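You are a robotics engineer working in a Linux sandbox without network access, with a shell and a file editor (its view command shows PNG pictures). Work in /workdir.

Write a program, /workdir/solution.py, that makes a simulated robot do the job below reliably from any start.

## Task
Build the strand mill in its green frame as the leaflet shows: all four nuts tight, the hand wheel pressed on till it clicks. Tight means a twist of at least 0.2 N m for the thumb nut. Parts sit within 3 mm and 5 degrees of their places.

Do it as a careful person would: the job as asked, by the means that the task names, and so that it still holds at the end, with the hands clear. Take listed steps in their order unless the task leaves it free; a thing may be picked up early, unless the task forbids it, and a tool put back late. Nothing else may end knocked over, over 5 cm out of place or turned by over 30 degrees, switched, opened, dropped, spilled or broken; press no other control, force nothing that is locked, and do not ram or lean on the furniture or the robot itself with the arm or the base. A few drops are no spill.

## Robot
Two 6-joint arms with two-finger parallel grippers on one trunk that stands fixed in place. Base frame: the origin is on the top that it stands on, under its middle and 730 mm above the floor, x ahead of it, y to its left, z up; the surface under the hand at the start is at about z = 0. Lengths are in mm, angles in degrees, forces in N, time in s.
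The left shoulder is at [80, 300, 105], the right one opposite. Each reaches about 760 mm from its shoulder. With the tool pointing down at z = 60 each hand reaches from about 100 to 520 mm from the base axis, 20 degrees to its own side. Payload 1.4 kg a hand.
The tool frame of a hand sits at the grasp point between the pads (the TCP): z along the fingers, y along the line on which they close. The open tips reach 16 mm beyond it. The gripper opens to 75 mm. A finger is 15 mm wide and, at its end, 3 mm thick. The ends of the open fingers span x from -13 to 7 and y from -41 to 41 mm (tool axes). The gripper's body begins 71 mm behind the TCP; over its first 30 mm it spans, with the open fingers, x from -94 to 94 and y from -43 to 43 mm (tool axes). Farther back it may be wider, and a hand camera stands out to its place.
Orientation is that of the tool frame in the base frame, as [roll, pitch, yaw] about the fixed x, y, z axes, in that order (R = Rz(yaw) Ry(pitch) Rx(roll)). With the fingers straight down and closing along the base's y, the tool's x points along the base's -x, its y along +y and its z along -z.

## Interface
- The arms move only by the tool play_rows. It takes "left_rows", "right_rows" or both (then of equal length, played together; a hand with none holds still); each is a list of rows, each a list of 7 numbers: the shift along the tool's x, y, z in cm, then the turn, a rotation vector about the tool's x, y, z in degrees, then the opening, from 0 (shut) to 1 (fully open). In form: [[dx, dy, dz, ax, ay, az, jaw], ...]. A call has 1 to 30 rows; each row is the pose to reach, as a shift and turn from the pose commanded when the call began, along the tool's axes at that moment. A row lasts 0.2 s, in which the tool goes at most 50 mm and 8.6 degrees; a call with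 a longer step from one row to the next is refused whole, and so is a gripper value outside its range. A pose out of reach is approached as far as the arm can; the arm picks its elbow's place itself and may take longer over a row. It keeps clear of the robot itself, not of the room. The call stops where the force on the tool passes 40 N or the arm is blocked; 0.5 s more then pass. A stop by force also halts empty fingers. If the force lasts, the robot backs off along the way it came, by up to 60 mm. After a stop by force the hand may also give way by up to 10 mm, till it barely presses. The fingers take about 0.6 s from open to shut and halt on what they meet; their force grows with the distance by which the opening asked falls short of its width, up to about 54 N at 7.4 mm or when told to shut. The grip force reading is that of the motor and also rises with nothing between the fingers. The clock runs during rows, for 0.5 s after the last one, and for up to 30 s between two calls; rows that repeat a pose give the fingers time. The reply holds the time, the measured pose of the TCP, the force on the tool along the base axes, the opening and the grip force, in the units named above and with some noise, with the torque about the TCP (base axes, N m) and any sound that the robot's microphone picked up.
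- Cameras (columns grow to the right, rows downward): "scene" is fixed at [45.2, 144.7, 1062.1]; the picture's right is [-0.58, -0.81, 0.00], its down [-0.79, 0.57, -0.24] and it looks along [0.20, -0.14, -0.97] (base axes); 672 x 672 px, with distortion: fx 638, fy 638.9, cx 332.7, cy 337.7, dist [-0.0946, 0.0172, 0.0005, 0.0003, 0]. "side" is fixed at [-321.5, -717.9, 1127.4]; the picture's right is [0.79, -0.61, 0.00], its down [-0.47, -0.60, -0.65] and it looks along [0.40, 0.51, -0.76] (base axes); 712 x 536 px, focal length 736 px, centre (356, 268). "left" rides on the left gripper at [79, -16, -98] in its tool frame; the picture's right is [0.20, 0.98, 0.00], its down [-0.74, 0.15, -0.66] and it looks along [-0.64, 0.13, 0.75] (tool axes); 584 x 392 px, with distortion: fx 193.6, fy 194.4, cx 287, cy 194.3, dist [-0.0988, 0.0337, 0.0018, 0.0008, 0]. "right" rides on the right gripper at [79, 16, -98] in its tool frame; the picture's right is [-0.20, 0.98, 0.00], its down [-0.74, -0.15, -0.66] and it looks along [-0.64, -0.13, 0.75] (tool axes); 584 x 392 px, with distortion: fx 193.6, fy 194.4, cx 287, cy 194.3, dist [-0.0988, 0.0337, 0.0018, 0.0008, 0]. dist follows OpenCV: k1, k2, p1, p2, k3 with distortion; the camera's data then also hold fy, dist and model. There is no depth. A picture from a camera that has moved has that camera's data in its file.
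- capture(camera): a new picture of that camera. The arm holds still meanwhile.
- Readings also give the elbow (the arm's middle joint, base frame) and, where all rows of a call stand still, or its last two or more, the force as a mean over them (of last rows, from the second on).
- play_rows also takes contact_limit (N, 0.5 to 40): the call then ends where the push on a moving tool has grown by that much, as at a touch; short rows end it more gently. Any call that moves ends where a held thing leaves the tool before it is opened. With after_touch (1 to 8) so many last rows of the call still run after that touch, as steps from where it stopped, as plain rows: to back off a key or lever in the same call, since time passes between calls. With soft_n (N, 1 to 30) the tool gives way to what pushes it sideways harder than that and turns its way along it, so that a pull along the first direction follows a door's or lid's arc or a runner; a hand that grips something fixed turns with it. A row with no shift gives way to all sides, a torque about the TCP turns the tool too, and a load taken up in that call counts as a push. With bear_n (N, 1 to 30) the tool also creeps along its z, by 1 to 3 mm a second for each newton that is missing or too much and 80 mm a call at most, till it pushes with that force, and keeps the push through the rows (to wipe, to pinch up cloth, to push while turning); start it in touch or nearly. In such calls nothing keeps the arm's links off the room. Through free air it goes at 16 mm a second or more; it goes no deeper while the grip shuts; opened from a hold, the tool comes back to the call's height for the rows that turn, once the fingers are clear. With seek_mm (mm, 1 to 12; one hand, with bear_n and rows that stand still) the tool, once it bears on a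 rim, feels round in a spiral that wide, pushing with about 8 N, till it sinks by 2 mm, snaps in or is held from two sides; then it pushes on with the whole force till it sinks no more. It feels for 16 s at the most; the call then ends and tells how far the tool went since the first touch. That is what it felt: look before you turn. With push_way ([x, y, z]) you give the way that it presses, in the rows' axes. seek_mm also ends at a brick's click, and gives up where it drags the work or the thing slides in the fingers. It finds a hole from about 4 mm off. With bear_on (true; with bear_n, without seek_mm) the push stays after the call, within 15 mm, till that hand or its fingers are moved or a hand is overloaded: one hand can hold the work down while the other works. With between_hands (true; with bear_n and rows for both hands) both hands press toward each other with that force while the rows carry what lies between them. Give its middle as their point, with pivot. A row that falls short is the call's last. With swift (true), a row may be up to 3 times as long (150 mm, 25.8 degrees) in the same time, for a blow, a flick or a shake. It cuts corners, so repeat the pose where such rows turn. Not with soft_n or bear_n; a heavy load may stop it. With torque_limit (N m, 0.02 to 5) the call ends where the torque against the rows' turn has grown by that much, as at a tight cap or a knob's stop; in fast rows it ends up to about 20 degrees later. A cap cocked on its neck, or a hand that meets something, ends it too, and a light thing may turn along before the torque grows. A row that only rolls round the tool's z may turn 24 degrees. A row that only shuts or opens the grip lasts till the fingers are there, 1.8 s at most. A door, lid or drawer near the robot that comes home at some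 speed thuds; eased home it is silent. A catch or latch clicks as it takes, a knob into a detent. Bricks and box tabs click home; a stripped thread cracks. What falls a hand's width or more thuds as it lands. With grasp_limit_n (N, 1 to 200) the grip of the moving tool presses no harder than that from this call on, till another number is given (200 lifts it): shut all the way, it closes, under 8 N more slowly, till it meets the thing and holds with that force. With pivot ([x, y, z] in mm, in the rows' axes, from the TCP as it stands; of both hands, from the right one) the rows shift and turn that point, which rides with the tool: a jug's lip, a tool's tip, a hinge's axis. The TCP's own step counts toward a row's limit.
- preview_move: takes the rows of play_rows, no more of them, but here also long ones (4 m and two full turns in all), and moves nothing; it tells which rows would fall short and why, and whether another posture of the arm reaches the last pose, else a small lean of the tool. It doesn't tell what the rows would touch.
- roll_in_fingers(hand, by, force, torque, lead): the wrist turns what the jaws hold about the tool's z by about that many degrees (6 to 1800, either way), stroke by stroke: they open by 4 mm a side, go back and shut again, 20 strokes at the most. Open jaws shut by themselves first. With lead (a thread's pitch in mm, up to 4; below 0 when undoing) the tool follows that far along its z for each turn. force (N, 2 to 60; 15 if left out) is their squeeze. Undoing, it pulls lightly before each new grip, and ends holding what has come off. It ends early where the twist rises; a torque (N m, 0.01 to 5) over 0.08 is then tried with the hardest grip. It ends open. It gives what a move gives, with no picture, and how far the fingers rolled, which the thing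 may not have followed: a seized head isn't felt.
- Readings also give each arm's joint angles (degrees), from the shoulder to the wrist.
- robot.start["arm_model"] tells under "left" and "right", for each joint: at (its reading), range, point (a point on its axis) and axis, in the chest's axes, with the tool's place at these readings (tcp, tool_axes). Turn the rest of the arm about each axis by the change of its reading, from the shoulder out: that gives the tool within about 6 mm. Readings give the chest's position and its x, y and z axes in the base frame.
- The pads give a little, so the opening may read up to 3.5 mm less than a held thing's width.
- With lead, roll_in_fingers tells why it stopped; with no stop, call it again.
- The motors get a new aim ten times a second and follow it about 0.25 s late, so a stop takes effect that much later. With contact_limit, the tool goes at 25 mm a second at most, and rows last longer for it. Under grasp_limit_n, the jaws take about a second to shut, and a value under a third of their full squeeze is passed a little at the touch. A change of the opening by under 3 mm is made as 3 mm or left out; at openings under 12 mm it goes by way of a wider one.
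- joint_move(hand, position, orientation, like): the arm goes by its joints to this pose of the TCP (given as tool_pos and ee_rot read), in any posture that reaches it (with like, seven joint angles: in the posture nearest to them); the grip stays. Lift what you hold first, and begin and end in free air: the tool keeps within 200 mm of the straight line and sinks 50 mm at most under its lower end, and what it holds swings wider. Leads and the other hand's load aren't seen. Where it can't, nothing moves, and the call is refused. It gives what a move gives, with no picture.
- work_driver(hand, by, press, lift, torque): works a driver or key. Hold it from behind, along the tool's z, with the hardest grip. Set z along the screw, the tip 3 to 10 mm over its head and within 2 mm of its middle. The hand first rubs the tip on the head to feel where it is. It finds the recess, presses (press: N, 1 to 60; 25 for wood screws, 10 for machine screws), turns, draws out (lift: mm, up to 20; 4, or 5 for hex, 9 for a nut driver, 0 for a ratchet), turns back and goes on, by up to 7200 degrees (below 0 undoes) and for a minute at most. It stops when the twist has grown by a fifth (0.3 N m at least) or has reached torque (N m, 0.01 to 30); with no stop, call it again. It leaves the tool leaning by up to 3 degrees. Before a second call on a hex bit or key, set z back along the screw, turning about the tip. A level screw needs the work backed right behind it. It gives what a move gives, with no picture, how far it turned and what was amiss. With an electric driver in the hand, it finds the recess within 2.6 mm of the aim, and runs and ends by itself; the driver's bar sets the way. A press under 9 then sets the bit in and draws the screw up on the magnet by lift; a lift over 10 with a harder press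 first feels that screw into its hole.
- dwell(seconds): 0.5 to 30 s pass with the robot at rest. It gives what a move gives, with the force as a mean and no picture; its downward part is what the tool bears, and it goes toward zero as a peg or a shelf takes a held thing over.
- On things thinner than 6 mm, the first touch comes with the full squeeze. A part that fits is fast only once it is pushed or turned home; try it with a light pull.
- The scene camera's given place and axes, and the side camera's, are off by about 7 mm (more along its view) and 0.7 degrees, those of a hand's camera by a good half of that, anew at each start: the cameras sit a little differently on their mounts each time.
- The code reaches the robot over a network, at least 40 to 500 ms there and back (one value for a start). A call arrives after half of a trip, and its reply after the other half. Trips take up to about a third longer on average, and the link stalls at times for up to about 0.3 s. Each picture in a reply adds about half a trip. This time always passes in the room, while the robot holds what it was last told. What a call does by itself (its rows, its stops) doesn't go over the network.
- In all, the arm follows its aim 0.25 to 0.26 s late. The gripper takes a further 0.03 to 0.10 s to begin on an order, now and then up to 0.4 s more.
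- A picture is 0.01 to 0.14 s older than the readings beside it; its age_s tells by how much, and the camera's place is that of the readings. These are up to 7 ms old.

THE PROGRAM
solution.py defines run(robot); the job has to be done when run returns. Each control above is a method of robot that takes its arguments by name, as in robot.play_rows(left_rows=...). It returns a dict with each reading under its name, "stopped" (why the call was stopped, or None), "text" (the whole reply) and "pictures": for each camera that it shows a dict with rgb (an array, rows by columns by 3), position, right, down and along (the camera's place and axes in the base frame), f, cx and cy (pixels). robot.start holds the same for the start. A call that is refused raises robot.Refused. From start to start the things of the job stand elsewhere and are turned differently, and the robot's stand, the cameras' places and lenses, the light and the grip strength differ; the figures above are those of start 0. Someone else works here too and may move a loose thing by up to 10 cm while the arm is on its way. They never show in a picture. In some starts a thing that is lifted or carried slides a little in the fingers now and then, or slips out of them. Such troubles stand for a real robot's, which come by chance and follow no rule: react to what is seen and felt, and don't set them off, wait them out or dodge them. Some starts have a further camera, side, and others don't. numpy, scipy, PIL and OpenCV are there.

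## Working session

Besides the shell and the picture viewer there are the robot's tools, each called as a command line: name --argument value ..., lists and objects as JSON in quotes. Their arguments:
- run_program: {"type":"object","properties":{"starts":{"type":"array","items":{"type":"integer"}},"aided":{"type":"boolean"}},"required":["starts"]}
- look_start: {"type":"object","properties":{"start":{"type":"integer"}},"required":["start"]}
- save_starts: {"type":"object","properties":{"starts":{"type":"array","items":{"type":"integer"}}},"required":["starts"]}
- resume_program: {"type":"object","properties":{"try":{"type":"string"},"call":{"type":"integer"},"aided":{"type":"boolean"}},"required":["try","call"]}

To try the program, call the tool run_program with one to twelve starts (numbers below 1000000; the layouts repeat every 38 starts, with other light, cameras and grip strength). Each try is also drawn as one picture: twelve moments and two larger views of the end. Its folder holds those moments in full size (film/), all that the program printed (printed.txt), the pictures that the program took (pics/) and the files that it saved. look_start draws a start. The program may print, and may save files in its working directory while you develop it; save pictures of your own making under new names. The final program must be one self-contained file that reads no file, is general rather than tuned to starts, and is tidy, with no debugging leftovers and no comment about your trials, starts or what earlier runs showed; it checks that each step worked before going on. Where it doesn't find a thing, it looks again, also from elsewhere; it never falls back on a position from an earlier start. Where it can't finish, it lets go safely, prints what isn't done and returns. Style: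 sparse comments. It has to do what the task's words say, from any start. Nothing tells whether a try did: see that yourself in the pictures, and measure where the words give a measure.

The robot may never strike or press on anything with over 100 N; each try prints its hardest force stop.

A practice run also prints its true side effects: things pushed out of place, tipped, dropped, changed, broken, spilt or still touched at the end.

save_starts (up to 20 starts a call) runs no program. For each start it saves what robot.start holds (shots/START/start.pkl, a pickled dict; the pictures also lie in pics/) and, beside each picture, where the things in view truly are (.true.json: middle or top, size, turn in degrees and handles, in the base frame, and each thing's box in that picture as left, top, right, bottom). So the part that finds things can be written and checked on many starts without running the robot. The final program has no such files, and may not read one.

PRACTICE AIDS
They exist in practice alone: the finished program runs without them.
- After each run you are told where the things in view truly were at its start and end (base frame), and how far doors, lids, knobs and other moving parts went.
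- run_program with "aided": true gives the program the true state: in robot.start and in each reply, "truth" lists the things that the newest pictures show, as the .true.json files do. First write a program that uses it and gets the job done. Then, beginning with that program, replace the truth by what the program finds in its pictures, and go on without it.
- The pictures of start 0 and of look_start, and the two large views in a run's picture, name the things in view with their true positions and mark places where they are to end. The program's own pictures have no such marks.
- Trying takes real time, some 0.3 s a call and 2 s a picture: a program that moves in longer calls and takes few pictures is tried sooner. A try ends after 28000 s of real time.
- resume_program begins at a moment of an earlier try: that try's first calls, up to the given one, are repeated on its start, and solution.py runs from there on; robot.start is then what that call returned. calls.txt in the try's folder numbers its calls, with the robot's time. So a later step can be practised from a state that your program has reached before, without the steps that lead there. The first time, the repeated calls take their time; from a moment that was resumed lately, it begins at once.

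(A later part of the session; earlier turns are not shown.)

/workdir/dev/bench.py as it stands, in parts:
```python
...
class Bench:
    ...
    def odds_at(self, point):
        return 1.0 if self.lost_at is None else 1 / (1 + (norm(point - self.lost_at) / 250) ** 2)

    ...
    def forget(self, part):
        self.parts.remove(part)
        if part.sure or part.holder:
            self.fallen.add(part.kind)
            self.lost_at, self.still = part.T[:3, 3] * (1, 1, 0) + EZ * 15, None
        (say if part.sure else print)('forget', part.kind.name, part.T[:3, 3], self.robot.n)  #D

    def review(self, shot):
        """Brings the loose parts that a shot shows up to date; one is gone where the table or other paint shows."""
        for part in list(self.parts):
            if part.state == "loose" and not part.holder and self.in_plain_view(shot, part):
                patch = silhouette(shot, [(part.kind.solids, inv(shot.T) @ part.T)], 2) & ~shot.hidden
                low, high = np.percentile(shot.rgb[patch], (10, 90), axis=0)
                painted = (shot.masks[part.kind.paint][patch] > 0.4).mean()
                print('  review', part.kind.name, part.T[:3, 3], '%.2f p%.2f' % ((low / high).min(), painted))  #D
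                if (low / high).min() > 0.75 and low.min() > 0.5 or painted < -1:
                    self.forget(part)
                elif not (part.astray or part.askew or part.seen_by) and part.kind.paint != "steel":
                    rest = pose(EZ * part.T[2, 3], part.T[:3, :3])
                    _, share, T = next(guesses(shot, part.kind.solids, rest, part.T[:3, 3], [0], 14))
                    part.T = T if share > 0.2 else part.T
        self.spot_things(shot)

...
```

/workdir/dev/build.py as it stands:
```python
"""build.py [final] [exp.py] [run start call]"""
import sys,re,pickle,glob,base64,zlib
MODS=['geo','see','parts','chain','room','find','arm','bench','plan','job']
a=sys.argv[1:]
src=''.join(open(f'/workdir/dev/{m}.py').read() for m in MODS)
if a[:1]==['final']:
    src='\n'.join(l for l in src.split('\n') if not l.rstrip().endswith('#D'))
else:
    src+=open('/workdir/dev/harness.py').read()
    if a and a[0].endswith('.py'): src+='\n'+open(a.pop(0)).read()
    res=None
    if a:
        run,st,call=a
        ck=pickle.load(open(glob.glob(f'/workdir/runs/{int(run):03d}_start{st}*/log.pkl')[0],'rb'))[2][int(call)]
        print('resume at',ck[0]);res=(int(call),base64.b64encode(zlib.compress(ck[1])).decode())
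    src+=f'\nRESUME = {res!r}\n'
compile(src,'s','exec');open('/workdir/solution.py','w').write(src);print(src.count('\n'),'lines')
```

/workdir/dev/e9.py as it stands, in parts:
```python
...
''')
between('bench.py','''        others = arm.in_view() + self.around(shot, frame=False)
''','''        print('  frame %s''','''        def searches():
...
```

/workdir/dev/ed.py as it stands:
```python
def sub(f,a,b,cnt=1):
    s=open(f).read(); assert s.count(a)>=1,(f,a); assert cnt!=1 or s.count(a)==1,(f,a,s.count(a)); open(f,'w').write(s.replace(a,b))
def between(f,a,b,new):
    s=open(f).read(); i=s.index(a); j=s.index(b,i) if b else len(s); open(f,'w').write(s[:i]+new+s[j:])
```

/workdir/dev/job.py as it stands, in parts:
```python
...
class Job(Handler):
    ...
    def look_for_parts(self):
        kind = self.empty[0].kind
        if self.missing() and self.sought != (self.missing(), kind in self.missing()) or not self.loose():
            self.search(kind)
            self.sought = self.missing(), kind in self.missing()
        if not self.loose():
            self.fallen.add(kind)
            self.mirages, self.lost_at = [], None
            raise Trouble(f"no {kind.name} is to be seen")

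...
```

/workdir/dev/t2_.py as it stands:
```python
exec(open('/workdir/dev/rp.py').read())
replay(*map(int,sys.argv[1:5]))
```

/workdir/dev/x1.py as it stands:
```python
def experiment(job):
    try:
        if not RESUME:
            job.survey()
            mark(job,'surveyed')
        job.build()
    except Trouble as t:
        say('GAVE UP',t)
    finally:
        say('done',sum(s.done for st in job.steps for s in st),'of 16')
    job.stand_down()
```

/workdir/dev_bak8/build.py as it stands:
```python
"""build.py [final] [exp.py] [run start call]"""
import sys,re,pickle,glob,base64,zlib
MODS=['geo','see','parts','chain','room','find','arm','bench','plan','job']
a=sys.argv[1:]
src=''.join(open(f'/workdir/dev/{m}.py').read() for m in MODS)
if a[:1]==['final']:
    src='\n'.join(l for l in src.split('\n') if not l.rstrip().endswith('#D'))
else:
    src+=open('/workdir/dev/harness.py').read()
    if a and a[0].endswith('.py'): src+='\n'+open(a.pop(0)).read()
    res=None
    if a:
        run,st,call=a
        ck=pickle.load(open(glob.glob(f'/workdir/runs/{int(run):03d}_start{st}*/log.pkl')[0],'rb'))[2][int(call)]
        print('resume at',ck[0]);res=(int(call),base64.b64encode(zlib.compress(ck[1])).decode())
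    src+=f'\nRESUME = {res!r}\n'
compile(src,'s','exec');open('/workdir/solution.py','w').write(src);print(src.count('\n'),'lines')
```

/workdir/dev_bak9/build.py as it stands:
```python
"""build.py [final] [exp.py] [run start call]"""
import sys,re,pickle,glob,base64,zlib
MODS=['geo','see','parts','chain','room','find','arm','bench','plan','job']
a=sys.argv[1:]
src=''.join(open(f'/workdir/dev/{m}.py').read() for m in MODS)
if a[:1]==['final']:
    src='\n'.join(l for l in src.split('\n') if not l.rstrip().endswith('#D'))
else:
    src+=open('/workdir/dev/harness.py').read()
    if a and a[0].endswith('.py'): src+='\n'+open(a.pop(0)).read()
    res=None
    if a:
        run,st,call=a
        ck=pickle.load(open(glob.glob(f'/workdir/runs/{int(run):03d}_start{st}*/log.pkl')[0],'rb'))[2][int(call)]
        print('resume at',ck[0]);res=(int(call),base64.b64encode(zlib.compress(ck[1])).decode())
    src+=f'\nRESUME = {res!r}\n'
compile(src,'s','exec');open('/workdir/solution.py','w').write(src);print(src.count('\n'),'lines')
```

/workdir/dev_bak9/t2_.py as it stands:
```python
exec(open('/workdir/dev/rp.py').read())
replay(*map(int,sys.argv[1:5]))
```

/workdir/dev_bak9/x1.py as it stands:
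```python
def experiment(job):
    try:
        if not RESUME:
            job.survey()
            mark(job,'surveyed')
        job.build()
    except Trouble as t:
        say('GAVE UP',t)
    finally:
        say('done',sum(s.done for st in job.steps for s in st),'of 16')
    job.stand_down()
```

```bash
cd /workdir/dev; python3 - <<'E'
from ed import *
sub('bench.py','painted < -1:','painted < 0.12:')
sub('job.py','''            self.fallen.add(kind)
            self.mirages, self.lost_at = [], None
''','''            near = [p for p in self.parts if p.state == "loose" and not p.holder and self.odds_at(p.T[:3, 3]) > 0.6]
            for part in near:
                self.forget(part)
            self.fallen.add(kind)
            self.mirages, self.lost_at = [], None
''')
E
python3 build.py x1.py 48 218 272
```

```text
resume at done
2571 lines
```

resume_program --try "runs/048_start218" --call 272 --aided true

```text
start 218: the program ran to its end; ended at 2016 s after 681 calls; force stops 0; side effects: none; picture: runs/049_start218/film.png
truly, at the start (base frame, mm): brass bearing block middle [407.0, 92.0, 13.0], turned -107.0 degrees; black spacer block middle [459.0, -128.0, 16.0], turned -60.0 degrees; brass bearing block middle [354.0, 133.0, 13.0], turned -93.0 degrees; brass bearing block middle [202.0, -24.0, 13.0], turned 50.0 degrees; black spacer block middle [206.0, 164.0, 16.0], turned 162.0 degrees; brass bearing block middle [295.0, 201.0, 13.0], turned -122.0 degrees; steel roller middle [253.0, 334.0, 25.0], turned 0.0 degrees; red rubber roller middle [317.0, 345.0, 25.0], turned 0.0 degrees; clamp bar middle [365.0, -146.0, 18.0], turned -90.0 degrees; clamp bar middle [365.0, -204.0, 18.0], turned -90.0 degrees; blue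 strand guide middle [335.0, -310.0, 46.0], turned -90.0 degrees; thumb nut middle [217.0, -104.0, 8.0], turned -97.0 degrees; thumb nut middle [286.0, 149.0, 8.0], turned 95.0 degrees; thumb nut middle [209.0, 84.0, 8.0], turned 42.0 degrees; thumb nut middle [33.0, -114.0, 8.0], turned -35.0 degrees; wooden hand wheel middle [394.0, -275.0, 16.0], turned -73.0 degrees
truly, at the end (base frame, mm): brass bearing block middle [335.0, -35.0, 58.0], turned 90.0 degrees; black spacer block middle [335.0, -35.0, 87.0], turned -90.0 degrees; brass bearing block middle [335.0, 55.0, 115.0], turned -90.0 degrees; brass bearing block middle [335.0, 55.0, 58.0], turned 90.0 degrees; black spacer block middle [335.0, 55.0, 87.0], turned -90.0 degrees; brass bearing block middle [335.0, -35.0, 115.0], turned 90.0 degrees; steel roller middle [335.0, 1.0, 71.0], turned 0.0 degrees; red rubber roller middle [335.0, 10.0, 102.0], turned 180.0 degrees; clamp bar middle [335.0, 55.0, 132.0], turned -89.0 degrees; clamp bar middle [334.0, -35.0, 132.0], turned -90.0 degrees; blue strand guide middle [276.0, 10.0, 57.0], turned 90.0 degrees; thumb nut middle [309.0, -35.0, 144.0], turned -143.0 degrees; thumb nut middle [361.0, 55.0, 144.0], turned 169.0 degrees; thumb nut middle [309.0, 55.0, 144.0], turned -8.0 degrees; thumb nut middle [361.0, -35.0, 144.0], turned 56.0 degrees; wooden hand wheel middle [336.0, -69.0, 71.0], turned 0.0 degrees
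!stopped 282 stopped in row 5 (left hand): the held thing left the tool; the commanded pose is now the measured o
TROUBLE 282 the left arm stopped in row 5 (left hand): the held thing left the tool; the commanded pos
forget brass block [-10.14 107.42 132.01] 282
part brass block [-76.93 174.56  14.4 ] -175 0.0 0.79 0.51 285
slid brass block 329 [ 1.84 -0.34 -2.15 -0.31 -0.03 -0.02]
!sound 917 snap
done 16 of 16
calls 953 cpu 33
```

```bash
cd /workdir/dev; python3 build.py x1.py; timeout 500 python3 t2_.py 48 218 272 292 2>&1 | grep  "forget\|TROUBLE\|part\|spot\|Error" | head -20
```

```text
2571 lines
>> TROUBLE 283 the left arm stopped in row 5 (left hand): the held thing left the tool; the commanded pos
>> forget brass block [-12.41 113.22 127.65] 283
forget thumb nut [-48.3  141.09   8.  ] 286
  spot brass block [-62.21 135.73  13.  ] m36 s0.47 h0.66 286
>> part brass block [-62.21 135.73  13.  ] -35 -1.0 0.47 0.66 286
  spot brass block [ -6.44  37.19 112.9 ] m0 s0.04 h-0.99 286
  spot brass block [ -5.85 -31.45 115.77] m0 s0.00 h-1.00 286
  spot thumb nut [-68.74  92.88   8.  ] m40 s0.92 h0.65 286
part thumb nut [-68.74  92.88   8.  ] -4 1.0 0.92 0.65 286
AssertionError: (289, 'play_rows', 'joint_move')
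```

```bash
cd /workdir/dev; python3 build.py final; python3 unused.py; awk 'length>120' ../solution.py | wc -l; grep -n "#D\|say(\|NOTE\|mark(\|print(" ../solution.py; grep -c "" ../solution.py; grep -n "#" ../solution.py | head -40; cp -r /workdir/dev /workdir/dev_bak10
```

```text
2354 lines
unused attrs set()
undefined set()
0
2351:        print("Gave up:", trouble)
2354:    print("Not done: " + ", ".join(undone) if undone else "The strand mill is built.")
2354
12:# ---------------------------------------------------------------- poses (mm, degrees)
70:# ---------------------------------------------------------------- shapes
130:# ---------------------------------------------------------------- pictures
413:# ---------------------------------------------------------------- the kit, in the mill's axes:
414:# x from the guide's pocket toward the towers, y along the rollers (the wheel is at -y), z up
534:# ---------------------------------------------------------------- the arm's geometry, from the foot of its first axis
541:STIFFNESS = np.array([2.5, 3.5, 3.5, 0.22, 0.165, 0.165])  # N m a degree
630:# ---------------------------------------------------------------- keeping clear
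652:# The wall behind the table, the window sill, and the neighbouring tables' things.
704:# ---------------------------------------------------------------- finding things that stand on the table
781:    if solids is STEEL.solids:  # its bright stripe may pass for an edge
825:# For each paint: the height and least and most thickness of its patches, and the paints that look like it.
895:# ---------------------------------------------------------------- one arm
908:    # Doubt in: the foot, the hand on its flange, what is left over nearby; per joint offset, sag, gain and play.
1161:# ---------------------------------------------------------------- what is where
1236:    # ------------------------------------------------------------ getting about
1354:    # ------------------------------------------------------------ looking round
1563:# ---------------------------------------------------------------- choosing how to take a part
1832:# ---------------------------------------------------------------- taking a part and setting it in
2111:    # ------------------------------------------------------------ the nuts
2178:    # ------------------------------------------------------------ the wheel
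2203:# ---------------------------------------------------------------- the job
```

run_program --starts '[301,302,303,304,305,306,307,308]'

```text
start 301: the program ran to its end; ended at 1709 s after 995 calls; force stops 0; side effects: none; picture: runs/050_start301/film.png
truly, at the start (base frame, mm): brass bearing block middle [410.0, 197.0, 13.0], turned 84.0 degrees; black spacer block middle [402.0, 121.0, 16.0], turned 82.0 degrees; brass bearing block middle [283.0, 87.0, 13.0], turned -100.0 degrees; brass bearing block middle [208.0, -62.0, 13.0], turned 135.0 degrees; black spacer block middle [436.0, -65.0, 16.0], turned 74.0 degrees; brass bearing block middle [331.0, 105.0, 13.0], turned -88.0 degrees; steel roller middle [253.0, 234.0, 25.0], turned 0.0 degrees; red rubber roller middle [317.0, 245.0, 25.0], turned 0.0 degrees; clamp bar middle [365.0, -246.0, 18.0], turned -90.0 degrees; clamp bar middle [365.0, -304.0, 18.0], turned -90.0 degrees; blue strand guide middle [335.0, -410.0, 46.0], turned -90.0 degrees; thumb nut middle [248.0, -221.0, 8.0], turned -95.0 degrees; thumb nut middle [183.0, -172.0, 8.0], turned 34.0 degrees; thumb nut middle [440.0, -156.0, 8.0], turned 29.0 degrees; thumb nut middle [364.0, -520.0, 8.0], turned 172.0 degrees; wooden hand wheel middle [176.0, -438.0, 16.0], turned -30.0 degrees
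truly, at the end (base frame, mm): brass bearing block middle [335.0, -45.0, 58.0], turned 90.0 degrees; black spacer block middle [335.0, -45.0, 87.0], turned 90.0 degrees; brass bearing block middle [335.0, -45.0, 115.0], turned -90.0 degrees; brass bearing block middle [335.0, -135.0, 58.0], turned 90.0 degrees; black spacer block middle [335.0, -135.0, 87.0], turned -90.0 degrees; brass bearing block middle [335.0, -135.0, 115.0], turned -90.0 degrees; steel roller middle [335.0, -99.0, 71.0], turned -180.0 degrees; red rubber roller middle [335.0, -89.0, 102.0], turned 0.0 degrees; clamp bar middle [335.0, -45.0, 132.0], turned -90.0 degrees; clamp bar middle [335.0, -135.0, 132.0], turned -89.0 degrees; blue strand guide middle [276.0, -90.0, 57.0], turned 90.0 degrees; thumb nut middle [361.0, -45.0, 144.0], turned 161.0 degrees; thumb nut middle [309.0, -45.0, 144.0], turned 40.0 degrees; thumb nut middle [361.0, -135.0, 144.0], turned -76.0 degrees; thumb nut middle [309.0, -135.0, 144.0], turned -114.0 degrees; wooden hand wheel middle [336.0, -169.0, 71.0], turned 0.0 degrees
The strand mill is built.

start 302: the program ran to its end; ended at 1736 s after 940 calls; force stops 0; side effects: none; picture: runs/050_start302/film.png
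truly, at the start (base frame, mm): brass bearing block middle [434.0, 199.0, 13.0], turned -113.0 degrees; black spacer block middle [108.0, -58.0, 16.0], turned 174.0 degrees; brass bearing block middle [314.0, 135.0, 13.0], turned -57.0 degrees; brass bearing block middle [181.0, 45.0, 13.0], turned -45.0 degrees; black spacer block middle [184.0, 201.0, 16.0], turned -37.0 degrees; brass bearing block middle [425.0, 102.0, 13.0], turned -68.0 degrees; steel roller middle [253.0, 334.0, 25.0], turned 0.0 degrees; red rubber roller middle [317.0, 345.0, 25.0], turned 0.0 degrees; clamp bar middle [365.0, -146.0, 18.0], turned -90.0 degrees; clamp bar middle [365.0, -204.0, 18.0], turned -90.0 degrees; blue strand guide middle [335.0, -310.0, 46.0], turned -90.0 degrees; thumb nut middle [198.0, -65.0, 8.0], turned -39.0 degrees; thumb nut middle [73.0, 66.0, 8.0], turned -141.0 degrees; thumb nut middle [205.0, 150.0, 8.0], turned -87.0 degrees; thumb nut middle [466.0, -220.0, 8.0], turned 12.0 degrees; wooden hand wheel middle [68.0, -138.0, 16.0], turned 54.0 degrees
truly, at the end (base frame, mm): brass bearing block middle [335.0, 55.0, 58.0], turned -90.0 degrees; black spacer block middle [335.0, -35.0, 87.0], turned 90.0 degrees; brass bearing block middle [335.0, -35.0, 115.0], turned -91.0 degrees; brass bearing block middle [335.0, -35.0, 58.0], turned -90.0 degrees; black spacer block middle [335.0, 55.0, 87.0], turned -90.0 degrees; brass bearing block middle [335.0, 55.0, 115.0], turned -90.0 degrees; steel roller middle [335.0, 1.0, 71.0], turned 0.0 degrees; red rubber roller middle [335.0, 10.0, 102.0], turned -180.0 degrees; clamp bar middle [336.0, 55.0, 132.0], turned -90.0 degrees; clamp bar middle [335.0, -36.0, 132.0], turned -90.0 degrees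; blue strand guide middle [277.0, 10.0, 57.0], turned 90.0 degrees; thumb nut middle [361.0, -35.0, 144.0], turned -102.0 degrees; thumb nut middle [309.0, 55.0, 144.0], turned -113.0 degrees; thumb nut middle [309.0, -35.0, 144.0], turned -126.0 degrees; thumb nut middle [361.0, 55.0, 144.0], turned -20.0 degrees; wooden hand wheel middle [335.0, -69.0, 71.0], turned -180.0 degrees
The strand mill is built.

start 303: the program ran to its end; ended at 1777 s after 1013 calls; force stops 0; side effects: none; picture: runs/050_start303/film.png
truly, at the start (base frame, mm): brass bearing block middle [212.0, 102.0, 13.0], turned -5.0 degrees; black spacer block middle [164.0, -72.0, 16.0], turned -53.0 degrees; brass bearing block middle [372.0, 180.0, 13.0], turned -62.0 degrees; brass bearing block middle [216.0, 45.0, 13.0], turned -155.0 degrees; black spacer block middle [401.0, 130.0, 16.0], turned -146.0 degrees; brass bearing block middle [229.0, 156.0, 13.0], turned -103.0 degrees; steel roller middle [253.0, 334.0, 25.0], turned 0.0 degrees; red rubber roller middle [317.0, 345.0, 25.0], turned 0.0 degrees; clamp bar middle [365.0, -146.0, 18.0], turned -90.0 degrees; clamp bar middle [365.0, -204.0, 18.0], turned -90.0 degrees; blue strand guide middle [335.0, -310.0, 46.0], turned -90.0 degrees; thumb nut middle [203.0, -20.0, 8.0], turned -76.0 degrees; thumb nut middle [254.0, -160.0, 8.0], turned 134.0 degrees; thumb nut middle [176.0, -388.0, 8.0], turned -117.0 degrees; thumb nut middle [401.0, -313.0, 8.0], turned -22.0 degrees; wooden hand wheel middle [247.0, -276.0, 16.0], turned -141.0 degrees
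truly, at the end (base frame, mm): brass bearing block middle [335.0, 55.0, 58.0], turned 90.0 degrees; black spacer block middle [335.0, -35.0, 87.0], turned -90.0 degrees; brass bearing block middle [335.0, -35.0, 115.0], turned -89.0 degrees; brass bearing block middle [335.0, -35.0, 58.0], turned -90.0 degrees; black spacer block middle [335.0, 55.0, 87.0], turned -90.0 degrees; brass bearing block middle [335.0, 55.0, 115.0], turned -90.0 degrees; steel roller middle [335.0, 1.0, 71.0], turned 0.0 degrees; red rubber roller middle [335.0, 10.0, 102.0], turned 180.0 degrees; clamp bar middle [335.0, 54.0, 132.0], turned -90.0 degrees; clamp bar middle [334.0, -35.0, 132.0], turned -90.0 degrees; blue strand guide middle [277.0, 10.0, 57.0], turned 90.0 degrees; thumb nut middle [361.0, 55.0, 144.0], turned -37.0 degrees; thumb nut middle [309.0, 55.0, 144.0], turned 82.0 degrees; thumb nut middle [361.0, -35.0, 144.0], turned 159.0 degrees; thumb nut middle [309.0, -35.0, 144.0], turned -84.0 degrees; wooden hand wheel middle [336.0, -69.0, 71.0], turned -180.0 degrees
The strand mill is built.

start 304: the program ran to its end; ended at 3667 s after 1790 calls; force stops 1, the hardest at 46 N; side effects: none; picture: runs/050_start304/film.png
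truly, at the start (base frame, mm): brass bearing block middle [187.0, 70.0, 13.0], turned -85.0 degrees; black spacer block middle [121.0, 129.0, 16.0], turned -109.0 degrees; brass bearing block middle [382.0, 41.0, 13.0], turned -79.0 degrees; brass bearing block middle [121.0, 46.0, 13.0], turned 6.0 degrees; black spacer block middle [95.0, -152.0, 16.0], turned 145.0 degrees; brass bearing block middle [285.0, 135.0, 13.0], turned -94.0 degrees; steel roller middle [253.0, 234.0, 25.0], turned 0.0 degrees; red rubber roller middle [317.0, 245.0, 25.0], turned 0.0 degrees; clamp bar middle [365.0, -246.0, 18.0], turned -90.0 degrees; clamp bar middle [365.0, -304.0, 18.0], turned -90.0 degrees; blue strand guide middle [335.0, -410.0, 46.0], turned -90.0 degrees; thumb nut middle [493.0, -278.0, 8.0], turned 157.0 degrees; thumb nut middle [406.0, -181.0, 8.0], turned -20.0 degrees; thumb nut middle [241.0, 37.0, 8.0], turned 27.0 degrees; thumb nut middle [132.0, -243.0, 8.0], turned 78.0 degrees; wooden hand wheel middle [228.0, -381.0, 16.0], turned -35.0 degrees
truly, at the end (base frame, mm): brass bearing block middle [335.0, -45.0, 58.0], turned -90.0 degrees; black spacer block middle [335.0, -45.0, 87.0], turned 90.0 degrees; brass bearing block middle [335.0, -135.0, 115.0], turned -90.0 degrees; brass bearing block middle [335.0, -135.0, 58.0], turned -90.0 degrees; black spacer block middle [335.0, -135.0, 87.0], turned 90.0 degrees; brass bearing block middle [335.0, -45.0, 115.0], turned -91.0 degrees; steel roller middle [335.0, -100.0, 71.0], turned 180.0 degrees; red rubber roller middle [335.0, -91.0, 102.0], turned 0.0 degrees; clamp bar middle [336.0, -44.0, 132.0], turned -90.0 degrees; clamp bar middle [334.0, -135.0, 132.0], turned -90.0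 degrees; blue strand guide middle [335.0, -410.0, 46.0], turned -90.0 degrees; thumb nut middle [309.0, -135.0, 144.0], turned 101.0 degrees; thumb nut middle [361.0, -45.0, 144.0], turned -156.0 degrees; thumb nut middle [361.0, -135.0, 144.0], turned -17.0 degrees; thumb nut middle [309.0, -45.0, 144.0], turned 120.0 degrees; wooden hand wheel middle [332.0, -260.0, 24.0], turned -120.0 degrees
Gave up: no hand wheel is to be seen
Not done: hand wheel, strand guide

start 305: the program ran to its end; ended at 1814 s after 997 calls; force stops 0; side effects: none; picture: runs/050_start305/film.png
truly, at the start (base frame, mm): brass bearing block middle [171.0, 30.0, 13.0], turned -66.0 degrees; black spacer block middle [427.0, 75.0, 16.0], turned 49.0 degrees; brass bearing block middle [341.0, 169.0, 13.0], turned -119.0 degrees; brass bearing block middle [225.0, 134.0, 13.0], turned 13.0 degrees; black spacer block middle [96.0, 22.0, 16.0], turned -149.0 degrees; brass bearing block middle [425.0, 214.0, 13.0], turned -82.0 degrees; steel roller middle [253.0, 334.0, 25.0], turned 0.0 degrees; red rubber roller middle [317.0, 345.0, 25.0], turned 0.0 degrees; clamp bar middle [365.0, -146.0, 18.0], turned -90.0 degrees; clamp bar middle [365.0, -204.0, 18.0], turned -90.0 degrees; blue strand guide middle [335.0, -310.0, 46.0], turned -90.0 degrees; thumb nut middle [189.0, -294.0, 8.0], turned -147.0 degrees; thumb nut middle [423.0, -9.0, 8.0], turned 77.0 degrees; thumb nut middle [244.0, -107.0, 8.0], turned 5.0 degrees; thumb nut middle [278.0, -304.0, 8.0], turned 15.0 degrees; wooden hand wheel middle [102.0, -119.0, 16.0], turned -178.0 degrees
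truly, at the end (base frame, mm): brass bearing block middle [335.0, -35.0, 58.0], turned 90.0 degrees; black spacer block middle [335.0, -35.0, 87.0], turned -90.0 degrees; brass bearing block middle [335.0, 55.0, 115.0], turned -90.0 degrees; brass bearing block middle [335.0, 55.0, 58.0], turned 90.0 degrees; black spacer block middle [335.0, 55.0, 87.0], turned 90.0 degrees; brass bearing block middle [335.0, -35.0, 115.0], turned -90.0 degrees; steel roller middle [335.0, 1.0, 71.0], turned -180.0 degrees; red rubber roller middle [335.0, 10.0, 102.0], turned 180.0 degrees; clamp bar middle [335.0, 54.0, 132.0], turned -90.0 degrees; clamp bar middle [334.0, -35.0, 132.0], turned -90.0 degrees; blue strand guide middle [276.0, 10.0, 57.0], turned -90.0 degrees; thumb nut middle [361.0, -35.0, 144.0], turned 34.0 degrees; thumb nut middle [309.0, 55.0, 144.0], turned 97.0 degrees; thumb nut middle [361.0, 55.0, 144.0], turned -18.0 degrees; thumb nut middle [309.0, -35.0, 144.0], turned -74.0 degrees; wooden hand wheel middle [335.0, -69.0, 71.0], turned -180.0 degrees
The strand mill is built.

start 306: the program ran to its end; ended at 2047 s after 1068 calls; force stops 0; side effects: none; picture: runs/050_start306/film.png
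truly, at the start (base frame, mm): brass bearing block middle [434.0, 122.0, 13.0], turned -44.0 degrees; black spacer block middle [218.0, 12.0, 16.0], turned 135.0 degrees; brass bearing block middle [395.0, 69.0, 13.0], turned -75.0 degrees; brass bearing block middle [126.0, 199.0, 13.0], turned 156.0 degrees; black spacer block middle [197.0, 216.0, 16.0], turned 43.0 degrees; brass bearing block middle [266.0, 72.0, 13.0], turned -121.0 degrees; steel roller middle [253.0, 234.0, 25.0], turned 0.0 degrees; red rubber roller middle [317.0, 245.0, 25.0], turned 0.0 degrees; clamp bar middle [365.0, -246.0, 18.0], turned -90.0 degrees; clamp bar middle [365.0, -304.0, 18.0], turned -90.0 degrees; blue strand guide middle [335.0, -410.0, 46.0], turned -90.0 degrees; thumb nut middle [143.0, -104.0, 8.0], turned 18.0 degrees; thumb nut middle [348.0, 77.0, 8.0], turned -86.0 degrees; thumb nut middle [281.0, -356.0, 8.0], turned -56.0 degrees; thumb nut middle [218.0, -92.0, 8.0], turned 145.0 degrees; wooden hand wheel middle [417.0, -420.0, 16.0], turned 51.0 degrees
truly, at the end (base frame, mm): brass bearing block middle [335.0, -45.0, 58.0], turned -90.0 degrees; black spacer block middle [335.0, -135.0, 87.0], turned 90.0 degrees; brass bearing block middle [335.0, -45.0, 115.0], turned -90.0 degrees; brass bearing block middle [335.0, -135.0, 58.0], turned 90.0 degrees; black spacer block middle [335.0, -45.0, 87.0], turned -90.0 degrees; brass bearing block middle [335.0, -135.0, 115.0], turned 90.0 degrees; steel roller middle [335.0, -99.0, 71.0], turned -180.0 degrees; red rubber roller middle [335.0, -90.0, 102.0], turned 0.0 degrees; clamp bar middle [336.0, -45.0, 132.0], turned -90.0 degrees; clamp bar middle [335.0, -136.0, 132.0], turned -90.0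 degrees; blue strand guide middle [277.0, -90.0, 57.0], turned -90.0 degrees; thumb nut middle [309.0, -45.0, 144.0], turned -39.0 degrees; thumb nut middle [361.0, -135.0, 144.0], turned -116.0 degrees; thumb nut middle [361.0, -45.0, 144.0], turned 136.0 degrees; thumb nut middle [309.0, -135.0, 144.0], turned 62.0 degrees; wooden hand wheel middle [335.0, -169.0, 71.0], turned -180.0 degrees
The strand mill is built.

start 307: the program ran to its end; ended at 2859 s after 1556 calls; force stops 0; side effects: none; picture: runs/050_start307/film.png
truly, at the start (base frame, mm): brass bearing block middle [383.0, 419.0, 13.0], turned -139.0 degrees; black spacer block middle [166.0, 208.0, 16.0], turned -63.0 degrees; brass bearing block middle [457.0, 274.0, 13.0], turned -147.0 degrees; brass bearing block middle [462.0, 202.0, 13.0], turned 20.0 degrees; black spacer block middle [501.0, 235.0, 16.0], turned 53.0 degrees; brass bearing block middle [571.0, 242.0, 13.0], turned -102.0 degrees; steel roller middle [557.0, 411.0, 25.0], turned -45.0 degrees; red rubber roller middle [610.0, 373.0, 25.0], turned -45.0 degrees; clamp bar middle [296.0, -8.0, 18.0], turned -135.0 degrees; clamp bar middle [255.0, -49.0, 18.0], turned -135.0 degrees; blue strand guide middle [159.0, -103.0, 46.0], turned -135.0 degrees; thumb nut middle [190.0, 360.0, 8.0], turned 107.0 degrees; thumb nut middle [303.0, 338.0, 8.0], turned 9.0 degrees; thumb nut middle [205.0, -216.0, 8.0], turned -92.0 degrees; thumb nut middle [254.0, 172.0, 8.0], turned 159.0 degrees; wooden hand wheel middle [87.0, 121.0, 16.0], turned -98.0 degrees
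truly, at the end (base frame, mm): brass bearing block middle [354.0, 92.0, 58.0], turned -135.0 degrees; black spacer block middle [418.0, 156.0, 87.0], turned -135.0 degrees; brass bearing block middle [417.0, 156.0, 115.0], turned -136.0 degrees; brass bearing block middle [417.0, 155.0, 58.0], turned 45.0 degrees; black spacer block middle [354.0, 92.0, 87.0], turned 45.0 degrees; brass bearing block middle [354.0, 92.0, 115.0], turned -135.0 degrees; steel roller middle [378.0, 116.0, 71.0], turned 135.0 degrees; red rubber roller middle [386.0, 124.0, 102.0], turned 135.0 degrees; clamp bar middle [416.0, 156.0, 132.0], turned -135.0 degrees; clamp bar middle [353.0, 92.0, 132.0], turned -135.0 degrees; blue strand guide middle [159.0, -103.0, 46.0], turned -135.0 degrees; thumb nut middle [399.0, 174.0, 144.0], turned -52.0 degrees; thumb nut middle [335.0, 110.0, 144.0], turned -36.0 degrees; thumb nut middle [372.0, 74.0, 144.0], turned 141.0 degrees; thumb nut middle [359.0, 376.0, 8.0], turned 89.0 degrees; wooden hand wheel middle [87.0, 121.0, 16.0], turned -98.0 degrees
Gave up: the thumb nut takes too many tries
Not done: back left thumb nut, hand wheel, strand guide

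start 308: the program ran to its end; ended at 1764 s after 1070 calls; force stops 0; side effects: none; picture: runs/050_start308/film.png
truly, at the start (base frame, mm): brass bearing block middle [283.0, -14.0, 13.0], turned 134.0 degrees; black spacer block middle [443.0, 13.0, 16.0], turned -7.0 degrees; brass bearing block middle [341.0, 252.0, 13.0], turned -84.0 degrees; brass bearing block middle [433.0, 88.0, 13.0], turned -9.0 degrees; black spacer block middle [502.0, 403.0, 16.0], turned -126.0 degrees; brass bearing block middle [432.0, 296.0, 13.0], turned -72.0 degrees; steel roller middle [253.0, 434.0, 25.0], turned 0.0 degrees; red rubber roller middle [317.0, 445.0, 25.0], turned 0.0 degrees; clamp bar middle [365.0, -46.0, 18.0], turned -90.0 degrees; clamp bar middle [365.0, -104.0, 18.0], turned -90.0 degrees; blue strand guide middle [335.0, -210.0, 46.0], turned -90.0 degrees; thumb nut middle [224.0, 245.0, 8.0], turned -168.0 degrees; thumb nut middle [207.0, -237.0, 8.0], turned 31.0 degrees; thumb nut middle [47.0, -150.0, 8.0], turned 86.0 degrees; thumb nut middle [462.0, -172.0, 8.0], turned -126.0 degrees; wooden hand wheel middle [477.0, -243.0, 16.0], turned 168.0 degrees
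truly, at the end (base frame, mm): brass bearing block middle [335.0, 65.0, 58.0], turned 90.0 degrees; black spacer block middle [335.0, 65.0, 87.0], turned 90.0 degrees; brass bearing block middle [335.0, 65.0, 115.0], turned -90.0 degrees; brass bearing block middle [335.0, 155.0, 58.0], turned 90.0 degrees; black spacer block middle [335.0, 155.0, 87.0], turned -90.0 degrees; brass bearing block middle [335.0, 155.0, 115.0], turned -90.0 degrees; steel roller middle [335.0, 101.0, 71.0], turned 0.0 degrees; red rubber roller middle [335.0, 110.0, 102.0], turned -180.0 degrees; clamp bar middle [335.0, 154.0, 132.0], turned -90.0 degrees; clamp bar middle [334.0, 64.0, 132.0], turned -90.0 degrees; blue strand guide middle [277.0, 110.0, 57.0], turned -90.0 degrees; thumb nut middle [309.0, 155.0, 144.0], turned -122.0 degrees; thumb nut middle [361.0, 155.0, 144.0], turned 41.0 degrees; thumb nut middle [361.0, 65.0, 144.0], turned -152.0 degrees; thumb nut middle [309.0, 65.0, 144.0], turned 153.0 degrees; wooden hand wheel middle [335.0, 31.0, 71.0], turned -180.0 degrees
The strand mill is built.
```

```bash
cd /workdir/runs/050_start304; ls; ls pics | wc -l; ls pics | head -6; head -5 calls.txt | cut -c1-300; grep -n -i "stop\|left the" calls.txt | cut -c1-250 | head -20
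```

```text
calls.txt
film
film.png
pics
printed.txt
solution.py
1040
000_left.json
000_left.png
000_right.json
000_right.png
000_scene.json
000_scene.png
1 3.6 s play_rows
2 6.4 s play_rows
3 9.7 s play_rows
4 12.9 s play_rows
5 13.2 s capture
```

View /workdir/runs/050_start304/film.png

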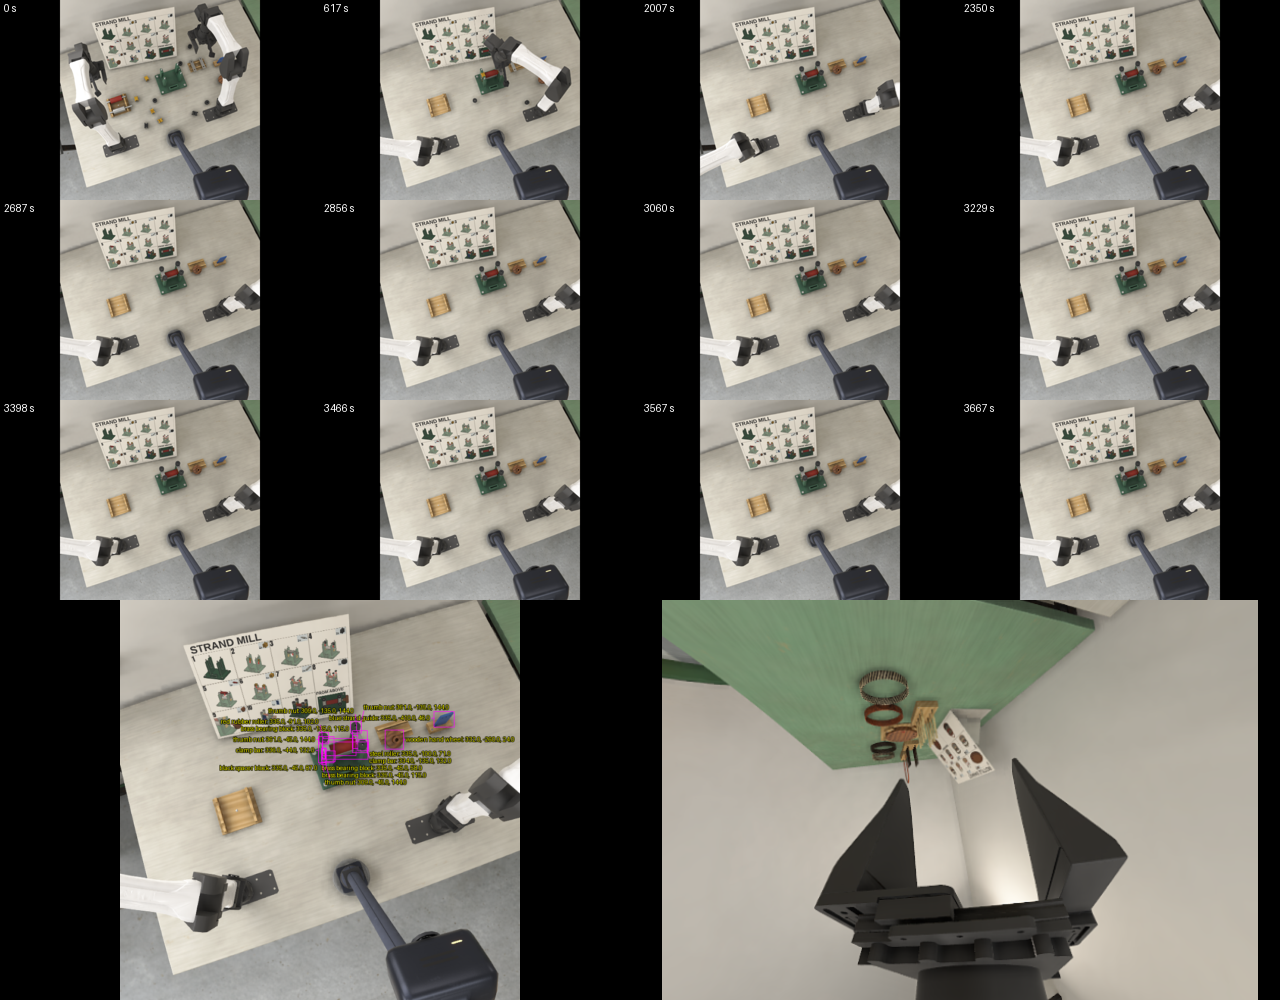

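```bash
cd /workdir/runs/050_start304; grep -v "play_rows\|capture" calls.txt | awk '{print $4}' | sort | uniq -c; grep -n "" calls.txt | awk 'NR>880 && NR<960' | awk '{printf "%s %s %s; ", $1,$2,substr($4,1,4)}'; ls pics | grep png | sed -n '150,215p' | tr '\n' ' '; cat pics/200_*.json | head -40
```

```text
      8 joint_move
     43 preview_move
881:881 1727.6 play; 882:882 1732.4 play; 883:883 1733.8 play; 884:884 1738.6 play; 885:885 1740.4 play; 886:886 1745.3 play; 887:887 1746.7 play; 888:888 1751.5 play; 889:889 1753.1 play; 890:890 1757.9 play; 891:891 1759.3 play; 892:892 1764.1 play; 893:893 1765.6 play; 894:894 1770.4 play; 895:895 1771.8 play; 896:896 1776.6 play; 897:897 1778.5 play; 898:898 1783.3 play; 899:899 1784.5 play; 900:900 1789.3 play; 901:901 1791.2 play; 902:902 1796.1 play; 903:903 1797.5 play; 904:904 1802.3 play; 905:905 1804.2 play; 906:906 1808.9 play; 907:907 1810.3 play; 908:908 1815.1 play; 909:909 1816.9 play; 910:910 1822.2 play; 911:911 1823.8 play; 912:912 1828.6 play; 913:913 1830.5 play; 914:914 1832.1 play; 915:915 1833.6 play; 916:916 1835.2 play; 917:917 1836.8 play; 918:918 1838.2 play; 919:919 1839.9 play; 920:920 1840.2 capt; 921:921 1841.7 join; 922:922 1846.7 play; 923:923 1847.0 capt; 924:924 1847.7 prev; 925:925 1851.3 play; 926:926 1851.6 capt; 927:927 1853.2 play; 928:928 1854.4 play; 929:929 1855.7 play; 930:930 1856.0 capt; 931:931 1857.9 play; 932:932 1859.1 play; 933:933 1860.4 play; 934:934 1861.7 play; 935:935 1862.0 capt; 936:936 1863.9 play; 937:937 1865.7 play; 938:938 1866.0 capt; 939:939 1867.1 prev; 940:940 1872.6 play; 941:941 1873.8 play; 942:942 1874.1 capt; 943:943 1876.2 play; 944:944 1877.4 play; 945:945 1878.6 play; 946:946 1879.9 play; 947:947 1880.1 capt; 948:948 1882.0 play; 949:949 1883.3 play;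 950:950 1884.5 play; 951:951 1885.7 play; 952:952 1886.0 capt; 953:953 1887.9 play; 954:954 1889.1 play; 955:955 1890.4 play; 956:956 1891.7 play; 957:957 1893.0 play; 958:958 1894.2 play; 959:959 1895.5 play; 1311_right.png 1313_right.png 1315_right.png 1317_right.png 1319_scene.png 1322_scene.png 1325_scene.png 1328_right.png 1330_right.png 1332_right.png 1334_right.png 1336_right.png 1338_right.png 1340_right.png 1342_right.png 1344_right.png 1346_right.png 1348_right.png 134_right.png 1351_left.png 1353_left.png 1355_left.png 1357_left.png 1359_left.png 1361_left.png 1363_left.png 1365_left.png 1367_scene.png 1370_scene.png 1373_scene.png 1376_right.png 1378_right.png 1380_right.png 1382_right.png 1384_right.png 1386_right.png 1388_right.png 1390_right.png 1392_right.png 1394_right.png 1396_right.png 1398_scene.png 1401_scene.png 1404_scene.png 1407_right.png 1409_right.png 1411_right.png 1413_right.png 1415_right.png 1417_right.png 1419_right.png 1421_right.png 1423_right.png 1425_right.png 1427_right.png 1430_left.png 1432_left.png 1434_left.png 1436_left.png 1438_left.png 1440_left.png 1442_left.png 1444_left.png 1446_scene.png 1449_scene.png 1452_scene.png cat: 'pics/200_*.json': No such file or directory
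```

View /workdir/runs/050_start307/film.png

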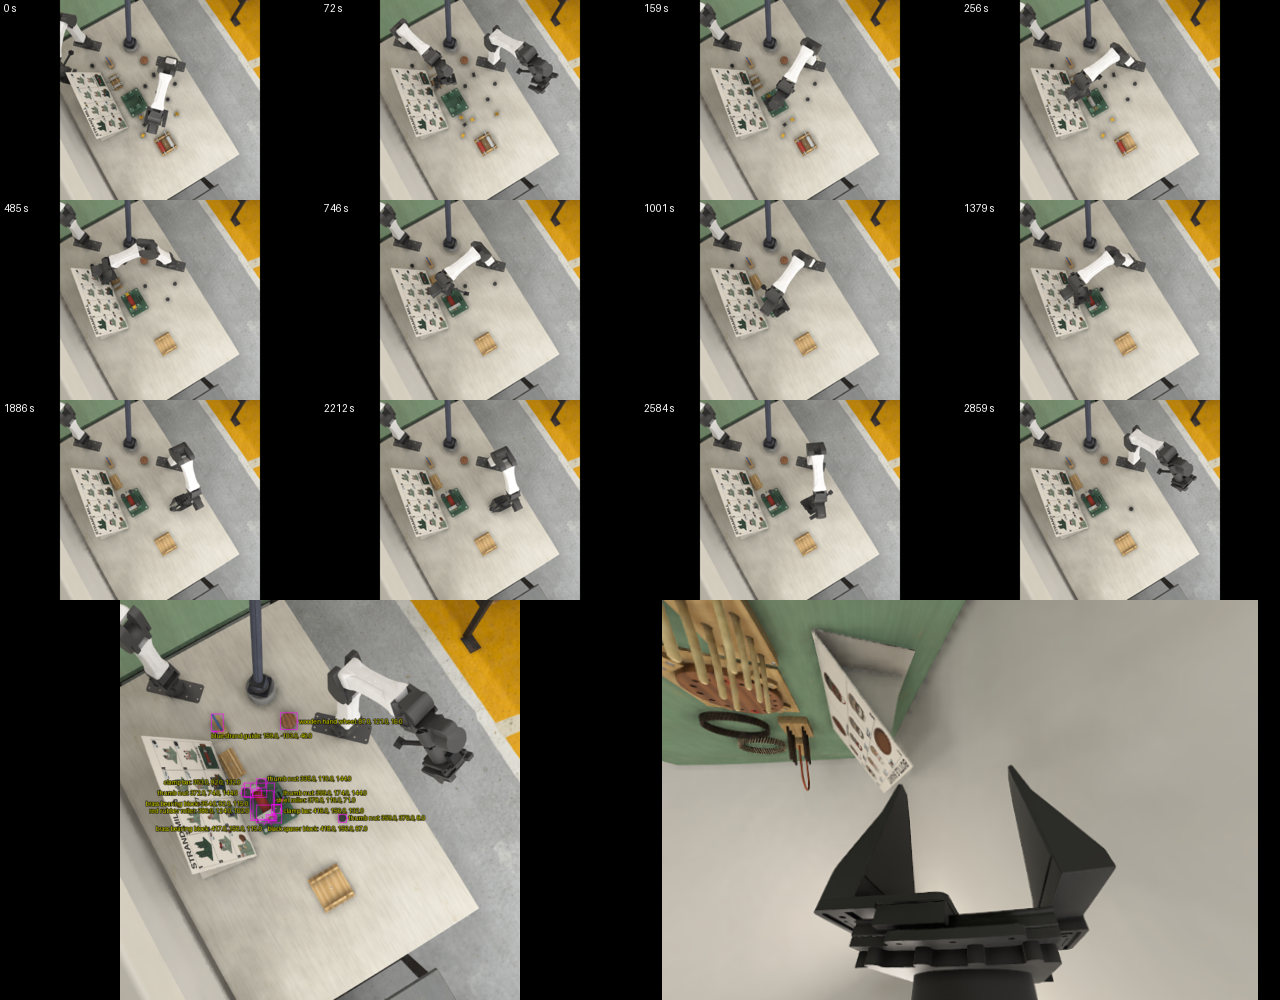

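```bash
cd /workdir/runs/050_start304; ls pics | grep png | sort -n | awk -F_ '$1>940 && $1<1060' | tr '\n' ' '; cd /workdir/dev; cat mont.py; python3 build.py x1.py
```

```text
986_right.png 989_right.png 992_right.png 996_right.png 1001_right.png 1004_right.png 1008_right.png 1013_right.png 1018_right.png 1051_right.png import sys,cv2,numpy as np
def mont(ims,cols,out='/workdir/m1.png'):
    h=max(i.shape[0] for i in ims);w=max(i.shape[1] for i in ims)
    rows=(len(ims)+cols-1)//cols
    M=np.zeros((rows*h,cols*w,3),np.uint8)
    for k,i in enumerate(ims):
        M[k//cols*h:k//cols*h+i.shape[0],k%cols*w:k%cols*w+i.shape[1]]=i
    cv2.imwrite(out,M)
def label(i,t):
    i=np.ascontiguousarray(i);cv2.putText(i,str(t),(3,14),cv2.FONT_HERSHEY_SIMPLEX,.5,(0,0,0),3);cv2.putText(i,str(t),(3,14),cv2.FONT_HERSHEY_SIMPLEX,.5,(0,255,255),1);return i
if __name__=='__main__':
    cols=int(sys.argv[1]);sc=float(sys.argv[2])
    mont([label(cv2.resize(cv2.imread(f),None,fx=sc,fy=sc,interpolation=cv2.INTER_CUBIC),f.split('/')[-1]) for f in sys.argv[3:]],cols)
2571 lines
```

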